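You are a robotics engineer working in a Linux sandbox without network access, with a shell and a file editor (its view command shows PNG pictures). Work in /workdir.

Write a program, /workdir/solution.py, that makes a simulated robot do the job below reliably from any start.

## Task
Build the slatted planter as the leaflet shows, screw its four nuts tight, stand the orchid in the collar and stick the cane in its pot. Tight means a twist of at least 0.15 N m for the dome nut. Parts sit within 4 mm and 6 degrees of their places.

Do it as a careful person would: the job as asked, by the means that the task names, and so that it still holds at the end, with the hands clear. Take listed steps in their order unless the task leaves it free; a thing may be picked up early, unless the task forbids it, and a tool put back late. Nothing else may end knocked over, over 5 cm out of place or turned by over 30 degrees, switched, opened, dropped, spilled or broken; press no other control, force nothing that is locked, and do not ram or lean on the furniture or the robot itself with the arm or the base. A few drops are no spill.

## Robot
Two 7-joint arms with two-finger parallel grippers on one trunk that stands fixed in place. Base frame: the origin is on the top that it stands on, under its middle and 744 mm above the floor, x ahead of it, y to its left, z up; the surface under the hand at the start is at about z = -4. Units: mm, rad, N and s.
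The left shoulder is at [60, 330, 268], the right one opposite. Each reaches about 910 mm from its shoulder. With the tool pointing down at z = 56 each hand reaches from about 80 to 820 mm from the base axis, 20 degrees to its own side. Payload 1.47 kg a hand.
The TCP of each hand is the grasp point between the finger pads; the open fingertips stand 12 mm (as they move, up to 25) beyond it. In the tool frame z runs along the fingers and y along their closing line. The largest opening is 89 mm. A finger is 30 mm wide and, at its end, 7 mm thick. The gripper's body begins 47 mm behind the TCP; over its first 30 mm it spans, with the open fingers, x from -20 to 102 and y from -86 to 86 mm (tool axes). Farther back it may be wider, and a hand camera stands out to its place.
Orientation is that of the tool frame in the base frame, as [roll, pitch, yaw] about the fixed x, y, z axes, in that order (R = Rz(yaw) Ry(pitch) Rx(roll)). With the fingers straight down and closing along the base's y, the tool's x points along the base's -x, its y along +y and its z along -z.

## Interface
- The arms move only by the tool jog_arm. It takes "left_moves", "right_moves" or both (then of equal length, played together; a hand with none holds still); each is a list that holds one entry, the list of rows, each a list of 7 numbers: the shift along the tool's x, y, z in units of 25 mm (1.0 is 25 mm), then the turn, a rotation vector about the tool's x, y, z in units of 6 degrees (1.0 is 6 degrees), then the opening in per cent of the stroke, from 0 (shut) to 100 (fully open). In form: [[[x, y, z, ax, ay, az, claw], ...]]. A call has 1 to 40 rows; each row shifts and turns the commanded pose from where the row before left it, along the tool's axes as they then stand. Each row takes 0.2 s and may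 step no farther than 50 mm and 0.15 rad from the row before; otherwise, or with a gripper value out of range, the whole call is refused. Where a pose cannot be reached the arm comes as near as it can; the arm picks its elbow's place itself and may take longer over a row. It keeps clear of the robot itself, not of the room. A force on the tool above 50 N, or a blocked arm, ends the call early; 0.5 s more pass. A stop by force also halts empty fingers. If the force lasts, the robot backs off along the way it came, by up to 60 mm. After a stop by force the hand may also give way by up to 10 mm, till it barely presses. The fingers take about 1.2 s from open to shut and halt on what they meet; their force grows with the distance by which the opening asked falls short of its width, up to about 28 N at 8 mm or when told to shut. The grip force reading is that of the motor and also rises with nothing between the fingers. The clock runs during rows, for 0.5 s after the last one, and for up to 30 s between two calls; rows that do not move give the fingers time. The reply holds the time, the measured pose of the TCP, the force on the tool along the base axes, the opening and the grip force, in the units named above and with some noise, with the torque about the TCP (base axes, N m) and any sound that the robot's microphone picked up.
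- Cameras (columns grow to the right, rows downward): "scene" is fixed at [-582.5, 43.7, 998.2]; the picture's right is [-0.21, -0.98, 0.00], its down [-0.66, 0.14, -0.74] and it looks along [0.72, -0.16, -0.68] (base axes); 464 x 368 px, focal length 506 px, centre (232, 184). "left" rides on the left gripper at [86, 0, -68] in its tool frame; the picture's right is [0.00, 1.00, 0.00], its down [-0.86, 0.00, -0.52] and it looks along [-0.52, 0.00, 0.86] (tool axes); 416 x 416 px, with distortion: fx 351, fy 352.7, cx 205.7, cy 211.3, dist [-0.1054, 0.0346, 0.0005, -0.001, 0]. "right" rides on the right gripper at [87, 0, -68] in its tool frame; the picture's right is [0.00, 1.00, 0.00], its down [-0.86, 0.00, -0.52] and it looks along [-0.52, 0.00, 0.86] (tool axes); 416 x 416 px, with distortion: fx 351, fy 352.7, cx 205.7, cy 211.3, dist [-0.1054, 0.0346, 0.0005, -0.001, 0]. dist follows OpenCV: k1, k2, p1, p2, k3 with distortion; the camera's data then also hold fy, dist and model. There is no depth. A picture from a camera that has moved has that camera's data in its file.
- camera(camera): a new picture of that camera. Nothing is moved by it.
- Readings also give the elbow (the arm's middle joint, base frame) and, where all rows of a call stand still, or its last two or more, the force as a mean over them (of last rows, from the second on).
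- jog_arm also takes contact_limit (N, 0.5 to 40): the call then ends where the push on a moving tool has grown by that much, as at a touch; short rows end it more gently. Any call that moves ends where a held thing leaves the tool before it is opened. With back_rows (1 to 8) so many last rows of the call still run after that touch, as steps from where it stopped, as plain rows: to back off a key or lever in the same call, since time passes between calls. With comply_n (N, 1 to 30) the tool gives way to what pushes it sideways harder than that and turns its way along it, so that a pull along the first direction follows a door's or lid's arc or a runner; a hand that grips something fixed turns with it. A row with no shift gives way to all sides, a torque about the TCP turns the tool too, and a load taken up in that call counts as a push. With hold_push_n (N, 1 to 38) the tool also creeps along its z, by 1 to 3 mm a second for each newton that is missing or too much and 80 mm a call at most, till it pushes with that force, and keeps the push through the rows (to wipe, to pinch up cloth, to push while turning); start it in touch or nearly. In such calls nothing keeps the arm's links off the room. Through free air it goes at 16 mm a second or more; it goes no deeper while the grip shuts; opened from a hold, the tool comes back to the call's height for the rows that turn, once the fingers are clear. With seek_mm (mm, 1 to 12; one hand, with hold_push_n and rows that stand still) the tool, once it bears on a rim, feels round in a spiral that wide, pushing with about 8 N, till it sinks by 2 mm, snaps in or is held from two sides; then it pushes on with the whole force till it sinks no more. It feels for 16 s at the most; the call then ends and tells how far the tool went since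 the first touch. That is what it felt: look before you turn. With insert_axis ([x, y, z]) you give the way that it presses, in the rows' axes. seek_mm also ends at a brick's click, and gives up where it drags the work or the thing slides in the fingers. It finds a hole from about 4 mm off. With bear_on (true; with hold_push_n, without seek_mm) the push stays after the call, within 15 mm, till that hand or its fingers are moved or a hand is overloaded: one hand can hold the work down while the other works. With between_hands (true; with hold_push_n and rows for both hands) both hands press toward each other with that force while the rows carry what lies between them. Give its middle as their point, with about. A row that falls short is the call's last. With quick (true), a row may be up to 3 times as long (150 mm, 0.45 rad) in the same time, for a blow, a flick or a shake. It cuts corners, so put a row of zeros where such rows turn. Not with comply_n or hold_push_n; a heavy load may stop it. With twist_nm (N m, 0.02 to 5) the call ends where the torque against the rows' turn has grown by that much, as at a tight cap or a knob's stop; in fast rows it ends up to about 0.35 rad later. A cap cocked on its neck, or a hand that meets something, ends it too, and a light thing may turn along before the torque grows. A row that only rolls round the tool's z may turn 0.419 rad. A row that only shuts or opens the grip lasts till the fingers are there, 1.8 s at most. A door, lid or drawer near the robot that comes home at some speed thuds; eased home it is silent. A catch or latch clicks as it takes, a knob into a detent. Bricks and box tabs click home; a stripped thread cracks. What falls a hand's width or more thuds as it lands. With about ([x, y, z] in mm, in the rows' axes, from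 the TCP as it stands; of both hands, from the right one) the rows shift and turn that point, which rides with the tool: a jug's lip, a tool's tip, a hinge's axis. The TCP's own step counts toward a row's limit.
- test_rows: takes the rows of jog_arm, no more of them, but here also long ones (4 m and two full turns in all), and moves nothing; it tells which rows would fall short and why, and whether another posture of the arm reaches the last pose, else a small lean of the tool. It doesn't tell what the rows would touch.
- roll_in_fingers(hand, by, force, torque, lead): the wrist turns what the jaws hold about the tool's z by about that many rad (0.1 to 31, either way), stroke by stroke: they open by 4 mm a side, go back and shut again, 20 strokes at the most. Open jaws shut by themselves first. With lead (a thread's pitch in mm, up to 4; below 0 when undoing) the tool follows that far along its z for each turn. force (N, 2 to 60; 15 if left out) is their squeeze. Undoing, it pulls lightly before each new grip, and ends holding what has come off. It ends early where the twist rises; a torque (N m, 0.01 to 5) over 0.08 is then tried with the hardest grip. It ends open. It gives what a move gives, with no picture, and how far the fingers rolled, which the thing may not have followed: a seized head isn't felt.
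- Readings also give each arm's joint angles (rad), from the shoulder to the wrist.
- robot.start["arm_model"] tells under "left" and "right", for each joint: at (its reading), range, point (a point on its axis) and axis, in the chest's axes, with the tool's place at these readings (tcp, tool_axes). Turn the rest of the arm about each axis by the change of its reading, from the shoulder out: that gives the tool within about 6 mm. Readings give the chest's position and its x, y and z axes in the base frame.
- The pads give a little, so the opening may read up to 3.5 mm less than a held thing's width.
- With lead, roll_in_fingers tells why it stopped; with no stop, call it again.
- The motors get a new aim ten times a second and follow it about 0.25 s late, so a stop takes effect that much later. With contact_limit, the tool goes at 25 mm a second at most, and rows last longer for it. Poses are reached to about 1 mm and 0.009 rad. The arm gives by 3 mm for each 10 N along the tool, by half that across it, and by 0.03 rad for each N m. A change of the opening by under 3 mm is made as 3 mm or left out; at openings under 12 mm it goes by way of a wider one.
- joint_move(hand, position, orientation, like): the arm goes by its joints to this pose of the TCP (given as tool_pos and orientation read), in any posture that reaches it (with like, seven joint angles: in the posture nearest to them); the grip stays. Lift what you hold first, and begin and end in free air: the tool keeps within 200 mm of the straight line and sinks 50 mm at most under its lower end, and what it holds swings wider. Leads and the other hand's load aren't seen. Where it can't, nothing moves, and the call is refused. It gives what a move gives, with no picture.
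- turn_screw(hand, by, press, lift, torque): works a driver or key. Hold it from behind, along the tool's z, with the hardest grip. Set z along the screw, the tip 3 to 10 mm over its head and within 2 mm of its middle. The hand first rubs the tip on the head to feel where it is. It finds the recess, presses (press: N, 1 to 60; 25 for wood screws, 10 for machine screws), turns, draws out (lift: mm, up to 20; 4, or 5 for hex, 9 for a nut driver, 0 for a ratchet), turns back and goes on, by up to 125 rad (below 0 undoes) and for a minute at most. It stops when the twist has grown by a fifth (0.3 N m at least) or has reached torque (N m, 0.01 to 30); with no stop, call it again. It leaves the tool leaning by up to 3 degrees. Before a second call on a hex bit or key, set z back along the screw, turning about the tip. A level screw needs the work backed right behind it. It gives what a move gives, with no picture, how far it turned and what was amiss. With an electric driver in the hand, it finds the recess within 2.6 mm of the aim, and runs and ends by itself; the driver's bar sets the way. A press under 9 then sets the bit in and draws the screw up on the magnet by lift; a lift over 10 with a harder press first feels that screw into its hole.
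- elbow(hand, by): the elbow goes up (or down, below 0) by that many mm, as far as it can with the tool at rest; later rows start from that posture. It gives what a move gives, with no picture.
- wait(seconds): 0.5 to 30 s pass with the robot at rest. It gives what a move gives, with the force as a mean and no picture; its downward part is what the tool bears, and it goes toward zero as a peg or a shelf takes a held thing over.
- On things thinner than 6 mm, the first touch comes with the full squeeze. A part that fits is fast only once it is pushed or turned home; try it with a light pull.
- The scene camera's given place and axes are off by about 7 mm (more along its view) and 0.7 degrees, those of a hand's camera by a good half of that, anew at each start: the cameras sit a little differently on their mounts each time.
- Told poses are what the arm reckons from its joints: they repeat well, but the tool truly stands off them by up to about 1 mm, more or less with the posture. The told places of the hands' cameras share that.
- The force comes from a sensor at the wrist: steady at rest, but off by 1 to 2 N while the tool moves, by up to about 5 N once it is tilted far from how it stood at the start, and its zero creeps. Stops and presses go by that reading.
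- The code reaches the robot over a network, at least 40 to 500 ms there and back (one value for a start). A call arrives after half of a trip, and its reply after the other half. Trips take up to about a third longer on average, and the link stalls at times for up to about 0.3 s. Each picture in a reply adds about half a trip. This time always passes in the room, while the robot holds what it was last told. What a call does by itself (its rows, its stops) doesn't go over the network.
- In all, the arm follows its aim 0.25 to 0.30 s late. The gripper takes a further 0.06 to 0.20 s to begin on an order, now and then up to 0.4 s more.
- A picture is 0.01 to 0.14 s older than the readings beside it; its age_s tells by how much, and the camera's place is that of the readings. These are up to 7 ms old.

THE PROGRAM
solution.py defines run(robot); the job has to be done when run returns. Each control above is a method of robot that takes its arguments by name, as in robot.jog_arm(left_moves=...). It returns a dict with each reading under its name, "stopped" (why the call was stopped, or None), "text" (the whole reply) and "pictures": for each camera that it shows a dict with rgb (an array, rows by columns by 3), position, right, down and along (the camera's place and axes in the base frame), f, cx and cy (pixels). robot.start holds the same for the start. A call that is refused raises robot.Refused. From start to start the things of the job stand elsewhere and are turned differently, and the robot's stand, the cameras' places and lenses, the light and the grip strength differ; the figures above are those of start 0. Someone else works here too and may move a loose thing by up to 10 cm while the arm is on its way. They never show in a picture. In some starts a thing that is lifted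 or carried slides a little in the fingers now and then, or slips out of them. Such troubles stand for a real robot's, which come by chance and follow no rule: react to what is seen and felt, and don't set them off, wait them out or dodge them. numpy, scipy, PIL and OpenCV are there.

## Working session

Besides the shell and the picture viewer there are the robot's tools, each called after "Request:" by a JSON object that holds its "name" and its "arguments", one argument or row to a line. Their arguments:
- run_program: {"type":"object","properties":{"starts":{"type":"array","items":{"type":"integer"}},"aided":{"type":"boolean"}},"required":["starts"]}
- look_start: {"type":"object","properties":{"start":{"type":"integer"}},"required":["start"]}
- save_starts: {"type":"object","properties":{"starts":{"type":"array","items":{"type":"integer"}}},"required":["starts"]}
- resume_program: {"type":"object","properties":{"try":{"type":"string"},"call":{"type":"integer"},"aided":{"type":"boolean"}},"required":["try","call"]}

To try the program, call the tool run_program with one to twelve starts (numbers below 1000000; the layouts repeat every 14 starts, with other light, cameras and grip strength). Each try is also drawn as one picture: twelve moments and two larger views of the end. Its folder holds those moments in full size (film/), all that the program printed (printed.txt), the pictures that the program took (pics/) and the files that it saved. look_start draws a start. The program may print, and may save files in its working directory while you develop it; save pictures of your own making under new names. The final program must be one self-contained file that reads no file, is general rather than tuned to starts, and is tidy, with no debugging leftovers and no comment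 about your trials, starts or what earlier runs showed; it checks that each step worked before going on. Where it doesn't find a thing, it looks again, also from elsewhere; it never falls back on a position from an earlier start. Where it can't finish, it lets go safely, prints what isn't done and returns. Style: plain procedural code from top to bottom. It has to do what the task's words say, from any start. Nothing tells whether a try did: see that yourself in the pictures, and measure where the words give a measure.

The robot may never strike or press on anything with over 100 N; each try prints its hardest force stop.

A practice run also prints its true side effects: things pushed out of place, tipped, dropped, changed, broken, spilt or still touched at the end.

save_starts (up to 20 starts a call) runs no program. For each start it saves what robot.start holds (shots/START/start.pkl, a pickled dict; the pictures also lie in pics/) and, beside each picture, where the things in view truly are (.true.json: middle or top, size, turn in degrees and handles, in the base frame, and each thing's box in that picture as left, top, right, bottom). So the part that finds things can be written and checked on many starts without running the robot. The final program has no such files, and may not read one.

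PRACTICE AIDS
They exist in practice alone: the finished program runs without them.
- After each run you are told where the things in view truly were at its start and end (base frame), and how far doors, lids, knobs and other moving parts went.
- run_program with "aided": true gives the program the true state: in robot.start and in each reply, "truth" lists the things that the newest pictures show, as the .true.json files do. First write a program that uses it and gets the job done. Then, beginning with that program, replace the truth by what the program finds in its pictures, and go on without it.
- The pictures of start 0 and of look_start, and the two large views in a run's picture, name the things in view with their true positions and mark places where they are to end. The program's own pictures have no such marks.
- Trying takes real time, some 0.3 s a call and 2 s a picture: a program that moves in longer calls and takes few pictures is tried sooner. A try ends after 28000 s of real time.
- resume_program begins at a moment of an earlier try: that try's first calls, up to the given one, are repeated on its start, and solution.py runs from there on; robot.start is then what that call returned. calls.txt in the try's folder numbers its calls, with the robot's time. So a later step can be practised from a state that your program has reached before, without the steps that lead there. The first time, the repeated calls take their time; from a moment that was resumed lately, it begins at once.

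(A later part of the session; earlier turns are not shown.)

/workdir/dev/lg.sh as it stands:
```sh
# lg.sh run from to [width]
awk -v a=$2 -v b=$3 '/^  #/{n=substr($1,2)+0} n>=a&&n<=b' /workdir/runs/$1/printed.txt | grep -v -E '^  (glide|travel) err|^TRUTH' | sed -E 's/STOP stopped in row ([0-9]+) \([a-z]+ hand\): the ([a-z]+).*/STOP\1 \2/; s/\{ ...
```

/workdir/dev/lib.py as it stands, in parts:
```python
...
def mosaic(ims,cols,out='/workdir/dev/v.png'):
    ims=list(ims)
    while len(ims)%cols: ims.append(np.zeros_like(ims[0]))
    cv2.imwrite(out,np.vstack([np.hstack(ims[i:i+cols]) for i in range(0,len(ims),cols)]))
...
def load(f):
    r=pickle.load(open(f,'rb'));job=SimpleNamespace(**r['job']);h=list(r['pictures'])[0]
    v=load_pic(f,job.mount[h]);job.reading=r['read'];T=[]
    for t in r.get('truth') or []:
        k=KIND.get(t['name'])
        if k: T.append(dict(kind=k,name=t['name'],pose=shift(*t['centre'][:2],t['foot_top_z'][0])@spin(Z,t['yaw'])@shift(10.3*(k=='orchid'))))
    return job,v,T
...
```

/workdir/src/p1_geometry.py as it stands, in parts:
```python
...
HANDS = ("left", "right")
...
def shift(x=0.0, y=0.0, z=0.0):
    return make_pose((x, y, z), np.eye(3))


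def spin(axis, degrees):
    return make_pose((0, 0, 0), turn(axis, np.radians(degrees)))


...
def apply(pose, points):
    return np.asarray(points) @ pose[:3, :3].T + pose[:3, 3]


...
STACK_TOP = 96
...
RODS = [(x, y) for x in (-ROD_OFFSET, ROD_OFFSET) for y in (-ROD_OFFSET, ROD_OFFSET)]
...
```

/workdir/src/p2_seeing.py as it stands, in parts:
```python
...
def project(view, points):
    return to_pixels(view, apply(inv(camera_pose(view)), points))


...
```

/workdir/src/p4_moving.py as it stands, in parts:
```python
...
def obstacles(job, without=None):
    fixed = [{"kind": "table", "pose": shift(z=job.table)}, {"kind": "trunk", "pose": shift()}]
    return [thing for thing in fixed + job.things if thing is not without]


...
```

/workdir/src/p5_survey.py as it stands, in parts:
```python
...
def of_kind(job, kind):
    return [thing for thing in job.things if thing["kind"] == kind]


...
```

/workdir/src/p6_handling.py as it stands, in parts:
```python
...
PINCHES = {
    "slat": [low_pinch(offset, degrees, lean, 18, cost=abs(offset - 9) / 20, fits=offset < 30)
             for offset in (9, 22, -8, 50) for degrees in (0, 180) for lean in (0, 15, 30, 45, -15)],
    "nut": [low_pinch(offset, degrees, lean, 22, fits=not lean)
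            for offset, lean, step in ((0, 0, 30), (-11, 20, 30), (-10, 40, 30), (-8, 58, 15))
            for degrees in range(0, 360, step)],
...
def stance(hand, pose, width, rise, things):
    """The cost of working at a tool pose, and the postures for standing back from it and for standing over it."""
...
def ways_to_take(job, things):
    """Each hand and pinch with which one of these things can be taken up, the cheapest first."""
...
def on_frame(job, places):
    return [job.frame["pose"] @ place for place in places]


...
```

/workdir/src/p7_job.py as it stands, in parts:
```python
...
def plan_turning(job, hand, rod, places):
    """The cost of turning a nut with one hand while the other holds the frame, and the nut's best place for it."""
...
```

```bash
cd /workdir/dev; cat > t55.py <<'E'
from lib import *
ims=[]
def crop(v,p,r=45,n=300):
    u=project(v,np.array(p,float));z=n/2/r
    return cv2.warpAffine(v.lens['rgb'],np.array([[z,0,n/2-u[0]*z],[0,z,n/2-u[1]*z]]),(n,n),flags=cv2.INTER_CUBIC)[::-1,::-1,::-1]
if __name__=='__main__':
  for s,n,p in ((43,598,(503,-32,5)),(43,604,(504,-32,55)),(43,607,(435,-190,140)),(43,400,(436,-3,5)),(43,406,(436,-3,55))):
    try: job,v,T=load(f'/workdir/runs/023_start{s}/v{n:04d}.pkl')
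    except Exception as e: print(e);continue
    ims.append(crop(v,p,35 if p[2]<10 else 65))
  mosaic(ims,5)
E
python3 t55.py; ./lg.sh 023_start48 396 560 150 | sed -E 's/ M \[[^,]*,[^,]*,/ Mz/; s/\{.twist_nm.: 0.1\}/TW/' | grep -v -E "REFUSED|w 3[56]\.[0-9] |sightings" | head -75
```

```text
 #396 jog_a l [ 229.4 -158.2 150.1] F [-0.9, -1.3, -1.3] oF0 Mz 0.16] q7 -1.503 w 0.0 22.3 
STEP 12 a nut call 396 real 2123s
 best_hold 6.81 right (427.0 -207.0 -3.1 h0.0 t0.0) pick 1.16 grasp (0.0 0.0 27.8 h-150.0 t0.0)
 #397 joint l [554.1 40.9 174.3] F [-0.6, -0.7, -1.0] oF0 Mz 0.11] q7 -1.103 w 0.0 23.0 
 #398 joint l [617.2 415.9 248. ] F [-0.7, -0.6, -0.6] oF0 Mz 0.04] q7 -0.726 w 0.0 22.7 
 #399 joint l [146.1 649. 430.1] F [-0.8, -1.0, -0.9] oF0 Mz 0.01] q7 0.065 w 0.0 22.4 
 #400 jog_a r [ 311.4 -371.4 206. ] F [0.0, 0.0, 0.2] oF-1 Mz 0.01] q7 0.806 w 60.3 0.0 
 #401 joint r [ 427.1 -206.5 110.1] F [-0.2, -0.1, 0.4] oF-1 Mz 0.0] q7 -0.201 w 60.3 0.1 
 #402 pic
 fit nut (427.0 -207.0 -3.0 h0.0 t0.0) d[-0.04 0. 0.15 0. 0. 0. ] share 0.95
 #406 jog_a r [ 426.9 -207.1 24.5] F [-0.3, 0.0, 0.7] oF-1 Mz 0.0] q7 -0.182 w 22.6 27.0 
 #407 jog_a r [ 427. -206.9 69.6] F [-0.2, 0.0, 0.0] oF-1 Mz 0.0] q7 -0.194 w 22.6 28.0 
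 #408 pic
 fit pivot (426.5 -207.2 45.0 h-150.0 t0.0) d[ 0.7 0.07 0.03 -0. -0. 0. ] share 0.93
 #409 joint r [ 516.3 -202.9 192.2] F [-1.5, -1.0, -0.7] oF-1 Mz 0.01] q7 -0.75 w 22.6 28.3 
 #410 joint r [ 516.8 -319.7 268.1] F [-1.8, -2.0, -1.2] oF-1 Mz 0.21] q7 -1.164 w 22.6 28.3 
 #411 joint r [ 474.8 -381.8 260.9] F [-1.8, -2.2, -2.3] oF-1 Mz 0.28] q7 -1.452 w 22.6 28.2 
 #412 joint r [ 402.2 -415.7 221.5] F [-1.3, -1.7, -2.1] oF-1 Mz 0.2] q7 -1.77 w 22.6 27.5 
 #413 joint r [ 200. -365.1 157.2] F [0.2, 0.0, 0.4] oF-1 Mz 0.0] q7 -2.339 w 22.6 28.1 
 #414 pic
 fit pivot (199.7 -364.8 132.6 h176.2 t0.2) d[-0.29 -0.23 -0. 0. 0. 0. ] share 0.54
 fit frame (258.9 -314.8 -3.5 h86.8 t0.0) d[-2.41 0.43 -0.3 0.01 -0.01 0.47] share 0.90
 #415 jog_a r [ 200.1 -374. 133.9] F [0.0, -0.2, -0.2] oF-1 Mz -0.01] q7 -2.354 w 22.6 27.8 
 #416 jog_a r [ 200.4 -374. 130.1] F [-0.5, -0.1, 0.7] oF-1 Mz -0.01] q7 -2.351 w 22.6 27.5 {'contact_limit': 2.5} STOP7 force
 #417 jog_a r [ 200.3 -374. 133.8] F [-0.3, -0.3, 0.3] oF-1 Mz 0.0] q7 -2.353 w 22.6 28.3 
 #418 jog_a r [ 200. -368.2 133.7] F [0.1, -0.3, 0.1] oF-1 Mz -0.01] q7 -2.332 w 22.6 28.2 CL4 
 #419 jog_a r [ 199.8 -367.4 126.3] F [-0.9, -0.1, 0.7] oF-1 Mz 0.01] q7 -2.325 w 22.6 28.4 {'contact_limit': 2.5} STOP7 force
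 #420 jog_a r [ 199.8 -367.4 126.3] F [-0.3, -0.2, 0.3] oF-1 Mz 0.02] q7 -2.325 w 22.6 27.6 CL3 STOP3 force
 #421 joint l [620.4 353.6 251.6] F [-0.9, -0.4, -0.8] oF0 Mz 0.04] q7 0.03 w 0.0 22.5 
 #422 joint l [ 258.8 -173.3 158.6] F [-1.0, -1.3, -1.0] oF0 Mz 0.19] q7 -0.024 w 0.0 22.4 
 #423 jog_a l [ 284.9 -245.2 122.2] F [-1.0, -1.0, -0.7] oF0 Mz 0.2] q7 -0.051 w 0.0 22.7 
 #424 jog_a l [ 285.1 -245.5 116.8] F [-0.6, -1.2, -0.2] oF0 Mz 0.16] q7 -0.052 w 0.0 23.0 CL3 STOP9 force
 #425 jog_a l [ 285.2 -245.8 116.4] F [-3.2, 4.7, 12.7] oF0 Mz 0.19] q7 -0.059 w 0.0 22.0 {'hold_push_n': 12, 'bear_on': True, 'insert_a
 #426 jog_a r [ 199.9 -367.2 125.8] F [-0.2, -0.9, 0.0] oF12 Mz 0.0] q7 -0.45 w 22.6 27.7 TW 
 #429 jog_a r [ 200. -367.8 125.6] F [0.6, -0.1, 0.5] oF12 Mz 0.0] q7 -1.958 w 22.9 27.8 
 #430 jog_a r [ 200. -367.6 125.2] F [0.0, -0.5, 0.8] oF12 Mz 0.01] q7 -0.44 w 22.9 27.3 TW 
 #433 jog_a r [ 199.8 -367.7 126.1] F [-0.2, -0.2, 0.6] oF12 Mz 0.0] q7 -1.97 w 21.1 27.5 
 #434 jog_a r [ 200.3 -367.5 125.7] F [0.5, -1.2, 0.6] oF12 Mz 0.0] q7 -0.452 w 21.1 27.7 TW 
 #437 jog_a r [ 199.9 -367.9 125.5] F [-0.9, -2.0, 0.5] oF12 Mz 0.01] q7 -1.967 w 22.9 28.0 
 #438 jog_a r [ 200.2 -367.7 125.1] F [-0.2, -0.5, 0.1] oF12 Mz -0.02] q7 -0.44 w 22.9 27.8 TW 
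 #441 jog_a r [ 200.2 -368.2 126. ] F [0.3, -1.2, 0.2] oF12 Mz 0.01] q7 -1.979 w 22.9 27.9 
 #442 jog_a r [ 199.7 -367.8 125.6] F [-0.5, -1.3, 0.7] oF11 Mz 0.02] q7 -0.456 w 22.9 27.8 TW 
 #445 jog_a r [ 200. -368.1 125.3] F [-0.8, -1.9, 0.5] oF12 Mz 0.01] q7 -1.974 w 21.1 27.4 
 NEWPOS pale slat [316.0, -320.0, 72.0] -94.0 0 [148.0, 18.0, 14.0]
 #446 jog_a r [ 199.7 -367.7 125. ] F [-0.1, -0.4, 0.3] oF11 Mz -0.02] q7 -0.449 w 21.1 27.5 TW 
 NEWPOS pale slat [204.0, -313.0, 72.0] -93.0 0 [148.0, 18.0, 14.0]
 #449 jog_a r [ 199.7 -367.8 125.7] F [-1.1, -2.2, 0.4] oF11 Mz 0.01] q7 -1.986 w 22.9 27.8 
 #450 jog_a r [ 200. -367.6 125.3] F [0.4, -0.7, 0.4] oF13 Mz 0.02] q7 -0.459 w 22.9 27.2 TW 
 #453 jog_a r [ 199.7 -367.7 126.1] F [0.1, -0.6, 0.1] oF13 Mz -0.01] q7 -1.988 w 22.9 27.7 
 #454 jog_a r [ 200.1 -367.5 125.7] F [0.8, -0.6, 0.3] oF12 Mz -0.02] q7 -0.464 w 22.9 28.1 TW 
 NEWPOS dark slat [264.0, -261.0, 58.0] -3.0 0 [148.0, 18.0, 14.0]
 #457 jog_a r [ 200.1 -367.6 125.4] F [-0.7, -2.4, 0.6] oF12 Mz 0.0] q7 -1.986 w 21.1 28.4 
 #458 jog_a r [ 200.1 -367.5 125.1] F [-0.3, -0.7, 0.4] oF12 Mz 0.0] q7 -0.457 w 21.1 27.7 TW 
 #461 jog_a r [ 199.8 -367.4 125.5] F [-0.9, -2.2, 0.7] oF12 Mz 0.0] q7 -1.993 w 22.9 28.1 
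 #462 jog_a r [ 200.4 -367.4 125.2] F [0.1, -0.6, 0.5] oF13 Mz 0.0] q7 -0.464 w 22.9 28.0 TW 
 NEWPOS dark slat [256.0, -372.0, 58.0] 176.0 0 [148.0, 18.0, 14.0]
 #465 jog_a r [ 199.8 -367.6 125.7] F [-1.3, -2.5, 0.8] oF12 Mz 0.0] q7 -2.0 w 22.9 28.2 
 #466 jog_a r [ 200.1 -367.5 125.3] F [0.3, 0.1, 0.4] oF12 Mz 0.01] q7 -0.468 w 22.9 27.9 TW 
 #469 jog_a r [ 199.5 -367.6 126. ] F [-0.5, -1.3, 0.7] oF12 Mz 0.02] q7 -2.002 w 21.1 28.0 
 #470 jog_a r [ 200.2 -367.5 125.7] F [0.0, -0.4, 0.7] oF12 Mz 0.02] q7 -0.473 w 21.1 27.8 TW 
 #473 jog_a r [ 199.7 -367.7 125.5] F [-0.7, -1.5, 0.5] oF12 Mz 0.01] q7 -2.002 w 22.9 27.6 
 #474 jog_a r [ 200.1 -367.5 125.2] F [-0.3, -0.3, 0.4] oF12 Mz -0.02] q7 -0.478 w 22.9 28.2 TW 
 #477 jog_a r [ 199.8 -367.7 126. ] F [-1.3, -2.3, 0.2] oF12 Mz 0.01] q7 -2.004 w 22.9 27.9 
 #478 jog_a r [ 200. -367.4 125.5] F [0.0, 0.0, 0.2] oF12 Mz -0.02] q7 -0.483 w 22.9 27.7 TW 
 #481 jog_a r [ 200. -367.9 125.5] F [-1.3, -2.8, 0.6] oF12 Mz 0.0] q7 -2.018 w 21.1 28.0 
 #482 jog_a r [ 199.7 -367.7 125.1] F [-0.1, 0.0, 0.2] oF12 Mz 0.02] q7 -0.469 w 21.1 28.0 TW 
 #485 jog_a r [ 199.5 -367.6 125.9] F [-0.5, -1.5, 0.1] oF12 Mz 0.02] q7 -2.03 w 22.9 28.0 
 #486 jog_a r [ 200. -367.4 125.5] F [-0.1, -0.8, 0.5] oF12 Mz -0.01] q7 -0.487 w 22.9 27.9 TW 
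 #489 jog_a r [ 199.7 -367.6 125.6] F [-0.2, -1.3, 0.4] oF12 Mz 0.0] q7 -2.026 w 22.9 27.5 
 #490 jog_a r [ 199.9 -367.4 125.2] F [-0.3, -0.6, 0.2] oF12 Mz -0.02] q7 -0.485 w 22.9 27.2 TW 
 #493 jog_a r [ 199.8 -367.4 126. ] F [-1.0, -2.0, 0.4] oF12 Mz 0.02] q7 -2.032 w 21.1 27.8 
 #494 jog_a r [ 200.1 -367.1 125.7] F [0.2, -0.4, 0.4] oF12 Mz -0.2] q7 -0.813 w 21.1 27.6 TW STOP7 torque
 #497 jog_a r [ 200.1 -367.1 125.8] F [-0.3, -0.2, 0.6] oF13 Mz 0.04] q7 -0.812 w 21.1 28.1 
 #498 jog_a r [ 200.1 -367.1 125.8] F [-0.1, -0.1, 1.1] oF12 Mz 0.03] q7 -0.812 w 21.1 27.8 TW 
 #501 jog_a r [ 200.1 -367.1 125.9] F [-0.4, 0.1, 0.7] oF12 Mz 0.06] q7 -0.812 w 21.1 27.3 
```

View /workdir/dev/v.png

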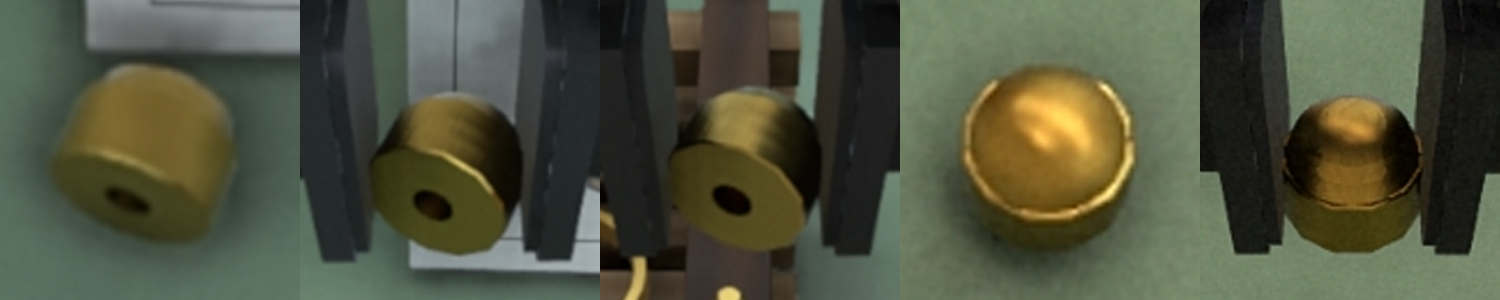

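```bash
cd /workdir/dev; cat > t56.py <<'E'
from lib import *
job,v,T=load(sorted(glob.glob('/workdir/runs/023_start48/v08*.pkl'))[-1])
print(job.frame['pose'][:3,3],[t['pose'][:3,3] for t in of_kind(job,'nut')])
for rod in RODS:
    places=[shift(*rod,STACK_TOP)@spin(Z,d) for d in range(0,360,30)]
    print(apply(job.frame['pose'],(*rod,0)),[(h,round(plan_turning(job,h,rod,places)[0],1),round(min(stance(h,t@PINCHES['nut'][0].grasp,36,0,obstacles(job))[0] for t in on_frame(job,places)),1)) for h in HANDS])
print([(h.hand,round(h.cost,1),h.way.fits) for h in ways_to_take(job,of_kind(job,'nut'))][:8])
E
python3 t56.py; ./lg.sh 023_start46 704 735 150 | sed -E 's/ F \[.*q7/ q7/' | grep -v REFUSED; ./lg.sh 023_start52 232 246 150 | sed -E 's/ F \[.*q7/ q7/' | grep -v REFUSED
```

```text
[ 259.85 -317.46   -3.43] [array([ 115.  , -192.  ,   -3.12])]
[ 311.27 -377.69   -3.43] [('left', inf, inf), ('right', np.float64(1.4), np.float64(1.0))]
[ 199.62 -368.87   -3.43] [('left', inf, inf), ('right', np.float64(3.3), np.float64(2.9))]
[ 320.09 -266.04   -3.43] [('left', np.float64(1.5), np.float64(0.8)), ('right', inf, np.float64(0.9))]
[ 208.44 -257.22   -3.43] [('left', inf, inf), ('right', inf, np.float64(2.3))]
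[('left', np.float64(2.6), False), ('left', np.float64(3.2), False), ('left', np.float64(3.4), False), ('left', np.float64(3.7), False), ('left', np.float64(3.8), False), ('left', np.float64(3.9), False), ('left', np.float64(3.9), False), ('left', np.float64(4.0), False)]
 #704 pic
 fit frame (550.0 -60.1 -9.7 h113.0 t0.1) d[ 0.2 0.29 -0.01 0.08 -0.04 0.07] share 0.79
 fit orchid (550.6 -58.8 17.4 h112.9 t0.2) d[ 0.88 -1.06 1.16 0.07 0.24 -0.06] share 0.76
STEP 16 the cane call 704 real 5572s
 best_hold 2.48 left (874.0 196.0 -6.1 h0.0 t0.0) pick 1.83 grasp (-17.4 -10.0 135.1 h30.0 t40.0)
 #705 jog_a l [538.2 -32.3 208.5] q7 2.402 w 60.5 0.0 
 #706 joint l [538.2 -31.9 280.4] q7 2.449 w 60.5 0.1 
 #707 joint l [808.7 158.6 194.3] q7 -1.913 w 60.5 0.1 
 #708 pic
 fit holder (873.4 198.7 -9.4 h26.1 t0.0) d[ 0.59 2.73 -0.27 0.01 0.01 2.12] share 0.87
 fit cane (873.3 198.9 -6.2 h-0.0 t2.2) d[-0.08 0.19 0.14 -2.17 0.54 0. ] share 0.87
 #709 jog_a l [808.9 159. 194.2] q7 -1.911 w 29.1 0.0 
 #710 jog_a l [840.6 185.4 153.1] q7 -1.967 w 29.1 0.0 
 #711 jog_a l [856.7 194.1 129.8] q7 -1.991 w 29.1 0.1 CL5 
 #712 jog_a l [856.6 194.1 129.8] q7 -1.991 w 14.0 28.1 
 #713 jog_a l [858. 196.4 185.2] q7 -2.063 w 14.0 28.5 
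 #714 pic
 fit pivot (869.5 202.6 165.7 h30.1 t2.3) d[-2.98 0.53 0.42 -0.39 -0.37 0. ] share 0.86
 fit pivot (867.9 201.7 166.0 h30.1 t2.0) d[-4.88 0.56 0.66 -0.4 -1.16 0. ] share 0.93
 #715 joint l [803.4 127.2 234. ] q7 -1.005 w 14.0 28.0 
 #716 joint l [729.1 58. 285.8] q7 0.08 w 14.0 27.7 
 #717 joint l [640.3 0.7 334.4] q7 1.14 w 14.0 27.9 
 #718 joint l [542. -40.5 372.7] q7 2.21 w 14.0 27.6 
 #719 pic
 fit pivot (547.4 -51.3 354.2 h-66.8 t2.5) d[ 0.37 0.54 0.44 -0.22 -1.33 0. ] share 0.93
 fit frame (550.0 -60.1 -9.7 h113.0 t0.0) d[-0. -0. 0. 0. 0. -0.] share 0.00
 fit frame (550.0 -60.1 -9.7 h113.0 t0.0) d[-0. -0. 0. 0. 0. -0.] share 0.00
 sightings frame
 sightings frame
 #720 pic
 fit frame (550.0 -60.1 -9.7 h113.0 t0.0) d[-0. -0. 0. 0. 0. -0.] share 0.00
 fit frame (550.0 -60.1 -9.7 h113.0 t0.0) d[-0. -0. 0. 0. 0. -0.] share 0.00
 sightings frame
 sightings frame
 #721 joint l [564.7 -63. 396.7] q7 1.21 w 14.0 27.5 
 #722 joint l [597.1 -87.2 317.6] q7 0.169 w 14.0 27.9 
 #723 pic
 fit frame (549.8 -59.8 -9.7 h113.1 t0.0) d[ 0.32 0.06 0.05 -0. 0. 0.13] share 0.84
 #724 joint l [565.7 -60.5 397.3] q7 1.227 w 14.0 27.9 
 #725 joint l [542.7 -40. 372.5] q7 2.211 w 14.0 27.7 
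 #726 pic
 fit pivot (547.6 -50.5 353.8 h-66.8 t2.5) d[-0.43 -0.27 -0.12 -0.15 -0.06 -0. ] share 0.94
 fit frame (549.8 -59.8 -9.7 h113.1 t0.0) d[-0. -0. 0. 0. 0. -0.] share 0.00
 fit frame (549.8 -59.8 -9.7 h113.1 t0.0) d[-0. -0. 0. 0. 0. -0.] share 0.00
 sightings frame
 sightings frame
 #727 pic
 fit frame (549.8 -59.8 -9.7 h113.1 t0.0) d[-0. -0. 0. 0. 0. -0.] share 0.00
 fit frame (549.8 -59.8 -9.7 h113.1 t0.0) d[-0. -0. 0. 0. 0. -0.] share 0.00
 sightings frame
 sightings frame
 #728 joint l [565.1 -61.1 397.5] q7 1.211 w 14.0 27.7 
 #729 joint l [596.9 -87. 317.6] q7 0.168 w 14.0 27.0 
 #730 pic
 fit frame (549.9 -59.8 -9.6 h113.1 t0.0) d[-0.05 -0.11 0.06 -0. 0. -0.02] share 0.84
 #731 joint l [564.5 -62.6 397.6] q7 1.229 w 14.0 27.6 
 #732 joint l [542.5 -40.1 372.9] q7 2.215 w 14.0 27.9 
 #733 pic
 fit pivot (547.4 -50.6 353.6 h-66.8 t2.6) d[-0.02 -0.01 -0.62 0. -0.28 -0. ] share 0.95
 fit frame (549.9 -59.8 -9.6 h113.1 t0.0) d[0. 0. 0. 0. 0. 0.] share 0.00
 fit frame (549.9 -59.8 -9.6 h113.1 t0.0) d[0. 0. 0. 0. 0. 0.] share 0.00
 sightings frame
 sightings frame
 #734 pic
 fit frame (549.9 -59.8 -9.6 h113.1 t0.0) d[0. 0. 0. 0. 0. 0.] share 0.00
 fit frame (549.9 -59.8 -9.6 h113.1 t0.0) d[0. 0. 0. 0. 0. 0.] share 0.00
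 sightings frame
 sightings frame
 #735 joint l [564.5 -63.7 397.5] q7 1.215 w 14.0 28.4 
 #232 jog_a r [ 201.4 -326.5 55.7] q7 -0.019 w 32.1 0.0 
 #233 jog_a r [ 194.9 -339.8 29.8] q7 0.082 w 32.1 0.1 CL5 
 #234 jog_a r [ 195.7 -339.5 30. ] q7 0.079 w 18.1 27.8 
 #235 jog_a r [ 195. -339.8 74.2] q7 -0.126 w 18.1 28.3 
 #236 pic
 fit pivot (189.4 -351.3 52.6 h63.8 t0.5) d[ 0.39 0.02 0.41 0. -0.45 -0.15] share 1.00
Trouble with a slat of layer 4: the slat cannot be brought to its place
 #237 pic
 fit pivot (189.3 -351.3 52.5 h63.8 t0.5) d[-0.06 0.09 -0.08 0. -0.05 0.02] share 1.00
 #238 joint r [ 342.5 -350.7 200.5] q7 -0.559 w 18.1 28.4 
 #239 joint r [238.3 152.7 200.1] q7 -2.271 w 18.1 27.6 
 #240 joint r [339.8 236.3 213.2] q7 -2.304 w 18.1 27.8 
 #241 joint r [359.3 255.3 212.6] q7 -2.347 w 18.1 28.0 
 #242 joint r [364.6 256.2 200. ] q7 -2.435 w 18.1 28.1 
 #243 joint r [355.9 -0.3 73.8] q7 -2.595 w 18.1 27.8 
 #244 jog_a r [354.8 -0.6 34.7] q7 -2.613 w 18.1 28.3 CL4 
 #245 jog_a r [355.5 -0. 30.6] q7 -2.613 w 18.1 27.8 CL3 STOP6 force
 #246 jog_a r [355.5 0.1 30.5] q7 -2.613 w 32.1 0.1 
 NEWPOS pale slat [320.0, 0.0, 4.0] 0.0 0 [148.0, 18.0, 14.0]
```

```bash
cd /workdir/dev; ./lg.sh 023_start50 654 712 130 | sed -E 's/ oF.*q7 [-0-9.]+//; s/\{.contact_limit.: 2.5\}/CL2.5/' | grep -v -E "REFUSED|sightings"
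```

```text
 #654 pic
 fit frame (473.5 -47.9 -6.9 h157.9 t0.1) d[-0.48 0.24 -0.22 -0.07 -0.01 0.06] share 0.79
 fit orchid (474.6 -48.3 19.5 h-22.2 t0.4) d[ 1.18 -0. 0.34 0.06 0.41 -0.08] share 0.78
STEP 16 the cane call 654 real 4606s
 best_hold 0.73 right (322.0 -396.0 -4.0 h0.0 t0.0) pick 0.05 grasp (7.0 -0.0 141.0 h180.0 t0.0)
 #655 jog_a r [500.9 -59.7 211.7] F [0.4, 0.1, 0.5] w 60.5 0.3 
 #656 joint r [ 329.4 -395.4 222. ] F [0.5, -0.2, 0.4] w 60.5 0.1 
 #657 pic
 fit holder (321.2 -395.6 -7.3 h5.7 t0.0) d[-0.78 0.36 -0.31 0. 0.01 5.67] share 0.95
 fit cane (321.2 -395.4 -4.3 h0.0 t3.0) d[-0.02 0.21 -0.06 1.77 2.41 -0. ] share 0.95
 #658 jog_a r [ 329.4 -395.4 222. ] F [0.5, -0.3, 0.4] w 29.2 0.1 
 #659 jog_a r [ 335.4 -400.8 165.8] F [0.6, -0.2, 0.3] w 29.2 0.1 
 #660 jog_a r [ 334.2 -399.6 136.8] F [0.5, -0.1, 0.4] w 29.2 0.0 CL5 
 #661 jog_a r [ 334.3 -399.4 136.8] F [0.5, 0.1, 0.4] w 14.0 27.8 
 #662 jog_a r [ 335.7 -401.5 192. ] F [0.6, -0.1, 0.0] w 14.0 27.4 
 #663 pic
 fit pivot (334.1 -400.7 166.6 h-179.9 t3.6) d[ 0.37 -0.45 0.16 0.04 -0.75 -0. ] share 0.94
 #664 joint r [481.2 -47.9 381.2] F [0.0, -0.4, 0.2] w 14.0 27.9 
 #665 pic
 fit pivot (481.1 -48.2 355.4 h-172.2 t1.0) d[-0.42 0.31 -0.32 0.14 -0.27 0. ] share 0.86
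 fit pivot (478.8 -48.4 353.9 h-172.2 t3.1) d[ 1.87 0.23 -1.92 0.31 3.79 0. ] share 0.90
 fit frame (473.7 -47.9 -6.9 h157.9 t0.0) d[-0.18 -0.05 -0.05 0. 0. -0.03] share 0.85
 #666 jog_a r [485.7 -47. 382.7] F [0.5, 0.0, 0.3] w 14.0 27.6 
 #667 jog_a r [485.9 -46. 277.8] F [0.4, -0.2, 0.4] w 14.0 28.0 CL4 
 #668 pic
 fit frame (473.6 -47.9 -6.9 h157.9 t0.0) d[ 0.09 0.08 0.02 -0. 0. -0.01] share 0.83
 #669 jog_a r [486.1 -46. 260.9] F [0.3, -0.1, 0.3] w 14.0 28.0 CL4 
 #670 jog_a r [486.4 -45.8 254.5] F [0.5, -0.2, 0.8] w 14.0 27.6 CL2.5 STOP9 for
 #671 pic
 #672 jog_a r [485.9 -45.7 266.4] F [0.5, -0.2, 0.2] w 14.0 28.0 
 #673 jog_a r [486.4 -45.2 278.2] F [0.3, -0.2, 0.3] w 14.0 27.9 
 #674 pic
 fit frame (473.4 -47.9 -6.8 h157.9 t0.0) d[ 0.2 0.02 0.04 -0. 0.01 0.05] share 0.83
 #675 jog_a r [484.6 -45.7 261.7] F [0.4, -0.2, 0.2] w 14.0 27.6 CL4 
 #676 jog_a r [485.1 -45.3 254.5] F [0.4, -0.2, 1.0] w 14.0 27.7 CL2.5 STOP10 fo
 #677 pic
 #678 jog_a r [486.3 -45.9 266. ] F [0.2, -0.1, 0.3] w 14.0 28.0 
 #679 jog_a r [485.8 -46.8 278. ] F [0.6, -0.1, -0.2] w 14.0 28.4 
 #680 pic
 fit frame (473.4 -47.9 -6.8 h157.9 t0.0) d[-0.03 -0. 0. -0. 0.01 -0.01] share 0.82
 #681 jog_a r [484.7 -48.2 262.4] F [0.3, -0.1, 0.4] w 14.0 27.5 CL4 
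 #682 jog_a r [485.1 -48. 254.5] F [0.5, -0.2, 0.8] w 14.0 28.1 CL2.5 STOP11 fo
 #683 pic
 #684 jog_a r [484.1 -48.7 266.3] F [0.2, -0.2, 0.2] w 14.0 28.0 
 #685 jog_a r [484.4 -48.8 278. ] F [0.3, -0.2, 0.3] w 14.0 28.0 
 #686 pic
 fit frame (473.6 -47.8 -6.9 h157.9 t0.0) d[-0.17 -0.21 -0.06 -0. 0. -0.01] share 0.82
 #687 jog_a r [486.2 -45.2 262. ] F [0.4, 0.0, 0.3] w 14.0 28.2 CL4 
 #688 jog_a r [487.3 -45.4 254.3] F [0.4, -0.1, 0.8] w 14.0 27.9 CL2.5 STOP9 for
 #689 pic
 #690 jog_a r [486.8 -45.4 266. ] F [0.3, -0.4, 0.3] w 14.0 27.9 
 #691 jog_a r [487.5 -46.8 278.1] F [0.5, -0.1, 0.3] w 14.0 27.8 
 #692 pic
 fit frame (473.3 -47.9 -7.0 h157.9 t0.0) d[ 0.26 0.26 -0.11 -0.01 0. 0.04] share 0.84
 #693 jog_a r [482.7 -47. 262. ] F [0.4, -0.2, 0.4] w 14.0 27.9 CL4 
 #694 jog_a r [483.3 -47. 254.5] F [0.6, -0.3, 0.9] w 14.0 27.9 CL2.5 STOP9 fo
 #695 pic
 #696 jog_a r [483.6 -48.2 266.4] F [0.1, -0.1, 0.4] w 14.0 27.5 
 #697 jog_a r [482.9 -47.4 279.4] F [0.4, -0.3, 0.1] w 14.0 27.8 
 #698 pic
 fit frame (473.3 -47.9 -7.0 h157.9 t0.0) d[-0.02 -0.03 0.03 -0. 0. -0.03] share 0.83
 #699 jog_a r [486.7 -48.5 261.8] F [0.3, 0.0, 0.4] w 14.0 28.1 CL4 
 #700 jog_a r [487.3 -47.7 254.3] F [0.5, -0.1, 0.8] w 14.0 27.9 CL2.5 STOP11 fo
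 #701 pic
 #702 jog_a r [486.8 -47.4 266.3] F [0.4, 0.0, 0.1] w 14.0 27.3 
 #703 jog_a r [487.4 -49.4 278.5] F [0.3, 0.0, 0.2] w 14.0 28.1 
 #704 pic
 fit frame (473.4 -47.8 -7.0 h157.9 t0.0) d[-0.05 -0.14 -0.04 -0. 0. 0.01] share 0.82
 #705 jog_a r [484.7 -44.1 261.5] F [0.3, -0.1, 0.4] w 14.0 28.0 CL4 
 #706 jog_a r [485.1 -44.2 254.3] F [0.3, -0.2, 0.7] w 14.0 27.9 CL2.5 STOP10 
 #707 pic
 #708 jog_a r [485.4 -45.5 266.7] F [0.3, -0.1, 0.0] w 14.0 27.1 
 #709 jog_a r [484.1 -45.4 278.9] F [0.3, -0.1, 0.0] w 14.0 28.4 
 #710 pic
 fit frame (473.5 -48.0 -6.8 h157.9 t0.0) d[-0.17 0.22 0.19 -0. 0. -0. ] share 0.84
 #711 jog_a r [484.7 -49.7 262.7] F [0.3, 0.0, 0.3] w 14.0 27.9 CL4 
 #712 jog_a r [485. -49.5 254.3] F [0.5, 0.0, 1.0] w 14.0 27.6 CL2.5 STOP10 forc
```

```bash
cd /workdir; ls; wc -l src/*.py; cat src/p6*.py
```

```text
dev
pics
runs
shots
solution.py
src
src_bak1
src_bak2
src_bak3
src_bak4
src_bak5
start0
  308 src/p1_geometry.py
  208 src/p2_seeing.py
  131 src/p3_fitting.py
  219 src/p4_moving.py
  267 src/p5_survey.py
  302 src/p6_handling.py
  344 src/p7_job.py
 1779 total
# ---------------------------------------------------------------- taking and bringing things

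def pinch(point, degrees, lean, width, spare=7, cost=0.0, fits=True):
    """A way to hold a thing: the middle of the fingertips at a point of it, the tool turned and leaning.

    Some only serve to move the thing on the table, not to fit it.
    """
    pivot = spin(Z, degrees) @ shift(*point)
    return SimpleNamespace(pivot=pivot, grasp=pivot @ spin(Y, lean) @ DOWN @ shift(z=-fingertip(width)), width=width,
                           open=width + 2 * spare, cost=cost + abs(lean) / 25, fits=fits)


def low_pinch(offset, degrees, lean, width, **options):
    """A pinch whose lowest corner stays just over the table."""
    return pinch((offset, 0, 2.8 + 16 * np.sin(np.radians(abs(lean)))), degrees, lean, width, **options)


PINCHES = {
    "slat": [low_pinch(offset, degrees, lean, 18, cost=abs(offset - 9) / 20, fits=offset < 30)
             for offset in (9, 22, -8, 50) for degrees in (0, 180) for lean in (0, 15, 30, 45, -15)],
    "nut": [low_pinch(offset, degrees, lean, 22, fits=not lean)
            for offset, lean, step in ((0, 0, 30), (-11, 20, 30), (-10, 40, 30), (-8, 58, 15))
            for degrees in range(0, 360, step)],
    "orchid": [pinch((x, 0, z), degrees, lean, 55, 6) for x, z, degrees, lean in (
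        (5.8, 90, 180, -20), (6.4, 93.6, 180, -40), (-6.4, 93.6, 0, 45), (-3.5, 74, 75, 60), (-3.5, 74, -75, 60))]
    + [pinch((-4, 0, z), degrees, lean, 47, 8, fits=False)
       for degrees in range(0, 360, 10) for z, lean in ((40, 65), (57, 85))],
    "cane": [pinch((offset, 0, 116), degrees, lean, 13.6, 8, cost=0.5 * (offset > 0) + 2 * (lean > 0), fits=lean < 40)
             for degrees in range(0, 360, 30)
             for offset, lean in ((-7, 0), (-7, -20), (-4, -40), (7, 0), (7, 30), (0, 60))],
}
# How far a held thing may have shifted and turned about the fingertips: as a rule, and after it has slid.
IN_HAND = {"slat": [(3, 1.2, 2, 0.3, 2, 0.7), (25, 1.2, 2, 0.3, 2, 0.7), (6, 1.2, 4, 0.3, 9, 0.7)],
           "nut": [(1, 1, 0.1, 0.1, 0.1, 0)],
           "orchid": [(2, 2, 1, 1, 1, 0), (5, 3, 3, 3, 7, 0)],
           "cane": [(2, 0.7, 1, 1.2, 2.5, 0), (3, 0.7, 4, 1.2, 9, 0)]}
BACK_OFF = 85
ASIDE = {hand: arm_thing(hand, SWUNG_OUT, np.empty((0, 4))) for hand in HANDS}


def crowding(balls, things):
    """The cost of coming near things; it is infinite where one would be touched."""
    gaps = np.array([gap(balls, [thing], 30.0) for thing in things])
    return np.inf if gaps.min() < 1 else 1.5 * np.sum(ramp(gaps, 30, 0) ** 3)


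def stance(hand, pose, width, rise, things):
    """The cost of working at a tool pose, and the postures for standing back from it and for standing over it."""
    if not any(thing["kind"] == "arm" for thing in things):
        things = [*things, ASIDE[OTHER[hand]]]
    cost, posture = best_posture(hand, pose, things)
    if cost < np.inf:
        fingers = hand_balls(width)
        cost += crowding(np.vstack([moved(pose @ shift(z=-back), fingers) for back in (0, 15, 35, 60, BACK_OFF)]), things)
        cost += 0 if arm_gap(hand, posture[None], fingers, [])[0] > 6 else np.inf
    if cost == np.inf:
        return np.inf, None, None
    back_cost, back = best_posture(hand, pose @ shift(z=-BACK_OFF), things, posture)
    over_cost, over = best_posture(hand, shift(z=rise) @ pose, things, posture)
    return cost + 0.2 * (back_cost + over_cost), back, over


def lift_for(thing):
    return 55 if thing["kind"] == "cane" else 45


def make_hold(thing, hand, way, **more):
    """A hand's hold on a thing. The grasp is the tool's pose in the thing's frame."""
    return SimpleNamespace(thing=thing, hand=hand, way=way, grasp=way.grasp, in_place=False, **more)


def ways_to_take(job, things):
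    """Each hand and pinch with which one of these things can be taken up, the cheapest first."""
    ways = []
    for thing, hand in product(things, HANDS):
        around = obstacles(job, None if thing["kind"] == "orchid" else thing)
        for way in PINCHES[thing["kind"]]:
            pose = thing["pose"] @ way.grasp
            cost, back, _ = stance(hand, pose, way.open, lift_for(thing), around)
            if cost < np.inf:
                failures = sum(each == hand and alike(pose, failed) for each, failed in job.failures)
                cost += way.cost + 0.2 * (hand in job.parked) + 1.5 * failures
                ways.append(make_hold(thing, hand, way, back=back, cost=cost))
    return sorted(ways, key=lambda hold: hold.cost)


def best_place(job, hold, places, rise, judged):
    """The cost of the easiest of these places for a held thing, that place, and the posture over it.

    The stances that have been judged are kept in a dict, as many pinches of a round thing lead to the same ones.
    """
    around, stances = obstacles(job, hold.thing), []
    for place in places:
        key = hold.hand, *np.round(place @ hold.grasp, 2).ravel()
        if key not in judged:
            judged[key] = stance(hold.hand, place @ hold.grasp, hold.way.open, rise, around)
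        stances.append(judged[key])
    best = np.argmin([cost for cost, _, _ in stances])
    return stances[best][0], places[best], stances[best][2]


def best_hold(job, holds, places, rise, toll=lambda hold: 0):
    """The cost and the hold that is best for both taking up and setting down at one of these places."""
    best, judged = (np.inf, None), {}
    for hold in holds:
        cost = hold.cost + toll(hold)
        if cost < best[0]:
            cost += best_place(job, hold, places, rise, judged)[0]
        if cost < best[0]:
            best = cost, hold
    return best


def free_spots(job, thing):
    """Poses on the table where a thing can stand with room around it, those in easy reach of both arms first."""
    around = screens(job, thing)
    spots = [shift(x, y, job.table) @ spin(Z, degrees) for x in range(200, 601, 40) for y in range(-400, 401, 40)
             for degrees in range(0, {"slat": 180, "orchid": 360}.get(thing["kind"], 1), 45)]
    room = gap(np.array([moved(spot, LOAD_BALLS[thing["kind"]]) for spot in spots]), around)
    awkward = [norm(spot[:2, 3] - (350, 0)) - 8 * space for spot, space in zip(spots, room)]
    return [spots[index] for index in np.argsort(awkward) if room[index] > 20]


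def held_thing(job):
    return dict(job.hold.thing, pose=tool_pose(job, job.hold.hand) @ inv(job.hold.grasp))


def measure_hold(job, view):
    """Measures how the held thing lies in the fingers. Tells whether the view shows it there."""
    hold, thing = job.hold, held_thing(job)
    if thing["kind"] == "cane" and norm(thing["pose"][:3, 3] - job.frame["pose"][:3, 3]) < 200:
        return False  # so near the pot, the hole in the soil would pass for the cane's tip
    pivot = {"kind": "pivot", "pose": thing["pose"] @ hold.way.pivot, "parts": [(thing["kind"], inv(hold.way.pivot))]}
    trials = [(pivot["pose"], spread) for spread in IN_HAND[thing["kind"]]]
    pose, share = best_fit(view, pivot, trials, [job.frame], 0.92)
    if share > 0.55:
        hold.grasp = hold.way.pivot @ inv(pose) @ tool_pose(job, hold.hand)
    return share > 0.55


def check_hold(job):
    """Makes sure of the held thing by touch and, unless it is hard to see, by eye. Returns the view."""
    view, kind = look(job, job.hold.hand), job.hold.thing["kind"]
    if not holds_on(job) or not (measure_hold(job, view) or kind in ("nut", "cane")):
        raise RuntimeError(f"the {kind} does not show in the fingers")
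    return view


def upward_force(job, hand):
    return job.reading[hand + "_ft_force"][Z]


def close_on(job, hold, pose):
    """Brings the open fingers to a pose and shuts them. Tells whether they hold the thing; else they draw back."""
    hand, way = hold.hand, hold.way
    set_fingers(job, hand, way.open)
    must_glide(job, hand, pose @ shift(z=-BACK_OFF if hold.thing["kind"] == "orchid" else -30))
    free = upward_force(job, hand)
    if not glide(job, hand, pose, 3, contact_limit=5) and abs(set_fingers(job, hand, 0) - way.width) < 3.5:
        job.hold, hold.hanging = hold, free
        return True
    set_fingers(job, hand, way.open)
    must_glide(job, hand, pose @ shift(z=-BACK_OFF), 15)
    return False


def take(job, hold):
    """Looks closely at a thing, takes it and lifts it. Tells False if that has to be planned anew."""
    hand, thing = hold.hand, hold.thing
    planned = thing["pose"] @ hold.grasp
    job.failures.append((hand, planned))
    park(job, OTHER[hand])
    set_fingers(job, hand, max(hold.way.open, 60))
    if not travel(job, hand, hold.back):
        return False
    relocate(job, hand, thing)
    if not alike(thing["pose"] @ hold.grasp, planned):
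        return False
    if not close_on(job, hold, thing["pose"] @ hold.grasp):
        relocate(job, hand, thing)
        return False
    hold.grasp = inv(thing["pose"]) @ tool_pose(job, hand)
    job.things = [other for other in job.things if other is not thing]
    must_glide(job, hand, shift(*lift_for(thing) * thing["pose"][:3, Z]) @ job.aim[hand], 8)
    hold.hanging = upward_force(job, hand)
    check_hold(job)
    return True


def holds_on(job):
    return opening(job, job.hold.hand) > 4


def let_go(job):
    """Opens the fingers and draws the hand back. Returns which hand it was."""
    hold, job.hold = job.hold, None
    set_fingers(job, hold.hand, hold.way.open)
    must_glide(job, hold.hand, job.aim[hold.hand] @ shift(z=-BACK_OFF), 15)
    return hold.hand


def support(job):
    """The force with which the held thing rests on something; it is below zero where it pulls something along."""
    return upward_force(job, job.hold.hand) - job.hold.hanging


def bear_down(job, depth, force=3):
    """Lowers the held thing straight down, by some depth at the most, till it rests on something."""
    hand = job.hold.hand
    end = shift(z=-depth) @ job.aim[hand]
    if depth > 10:
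        glide(job, hand, shift(z=8) @ end, 4, contact_limit=force + 1)
    glide(job, hand, end, 1.2, contact_limit=force)


def draw_out(job, height):
    """Levels the held thing and lifts it by some height, bit by bit. Tells whether it came free.

    Where the frame comes along, it is set back and the fingers let the thing settle.
    """
    hold, setbacks = job.hold, 0
    measure_hold(job, look(job, hold.hand))
    while height > 0 and setbacks < 2 and holds_on(job):
        before = job.aim[hold.hand]
        glide(job, hold.hand, shift(z=12) @ upright(held_thing(job)["pose"]) @ hold.grasp, 4)
        if support(job) > -1.2:
            height -= 12
        else:
            setbacks += 1
            glide(job, hold.hand, before, 2)
            set_fingers(job, hold.hand, hold.way.open)
            set_fingers(job, hold.hand, 0)
            measure_hold(job, look(job, hold.hand))
    return height <= 0 and holds_on(job)


def set_down(job, spots):
    """Stands the held thing at the easiest of these spots."""
    hold = job.hold
    cost, spot, over = best_place(job, hold, [shift(z=4) @ spot for spot in spots], 41, {})
    if cost == np.inf or not travel(job, hold.hand, over):
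        raise RuntimeError(f"there is no room to set the {hold.thing['kind']} down")
    bear_down(job, 48)
    hold.thing["pose"] = shift(z=-4) @ spot
    job.things.append(hold.thing)
    let_go(job)


def move_aside(job, thing):
    """Moves a thing to a free spot, if a hand can take it. Tells whether one could."""
    for _ in range(3):
        spots = free_spots(job, thing)[:60:3]
        hold = best_hold(job, ways_to_take(job, [thing]), spots, 45)[1]
        if not hold:
            break
        if take(job, hold):
            set_down(job, spots)
            return True
    return False


def on_frame(job, places):
    return [job.frame["pose"] @ place for place in places]


def fetch(job, kind, places, rise, pale=None, hand_costs=None):
    """Takes a thing of a kind in such a way that the hand can bring it to one of some places on the frame.

    Where no hand can do both, the thing is first set down somewhere from where one can.
    """
    def toll(hold):
        return (hand_costs or {}).get(hold.hand, 0) if hold.way.fits else np.inf

    for _ in range(8):
        wanted = [thing for thing in of_kind(job, kind) if thing.get("pale") == pale]
        holds = ways_to_take(job, wanted)
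        if not holds:
            in_the_way = [other for other in job.things if other["kind"] in ("slat", "nut", "orchid")
                          and gap(moved(other["pose"], LOAD_BALLS[other["kind"]]), wanted) < 50]
            if any(move_aside(job, other) for other in in_the_way):
                continue
            raise RuntimeError(f"no {kind} is within reach")
        targets = on_frame(job, places)
        cost, hold = best_hold(job, holds, targets, rise, toll)
        halt = None
        if cost > 8:
            for spot in free_spots(job, holds[0].thing)[:45:3]:
                first, first_hold = best_hold(job, holds, [spot], 45)
                if first + 3 < cost:
                    onward = ways_to_take(job, [dict(first_hold.thing, pose=spot)])
                    second = best_hold(job, onward, targets, rise, toll)[0]
                    if first + second + 1 < cost:
                        cost, hold, halt = first + second + 1, first_hold, spot
        if not hold:
            raise RuntimeError(f"no hand can bring a {kind} to its place")
        if take(job, hold):
            if halt is None:
                return
            set_down(job, [halt])
    raise RuntimeError(f"the {kind} could not be fetched")
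```

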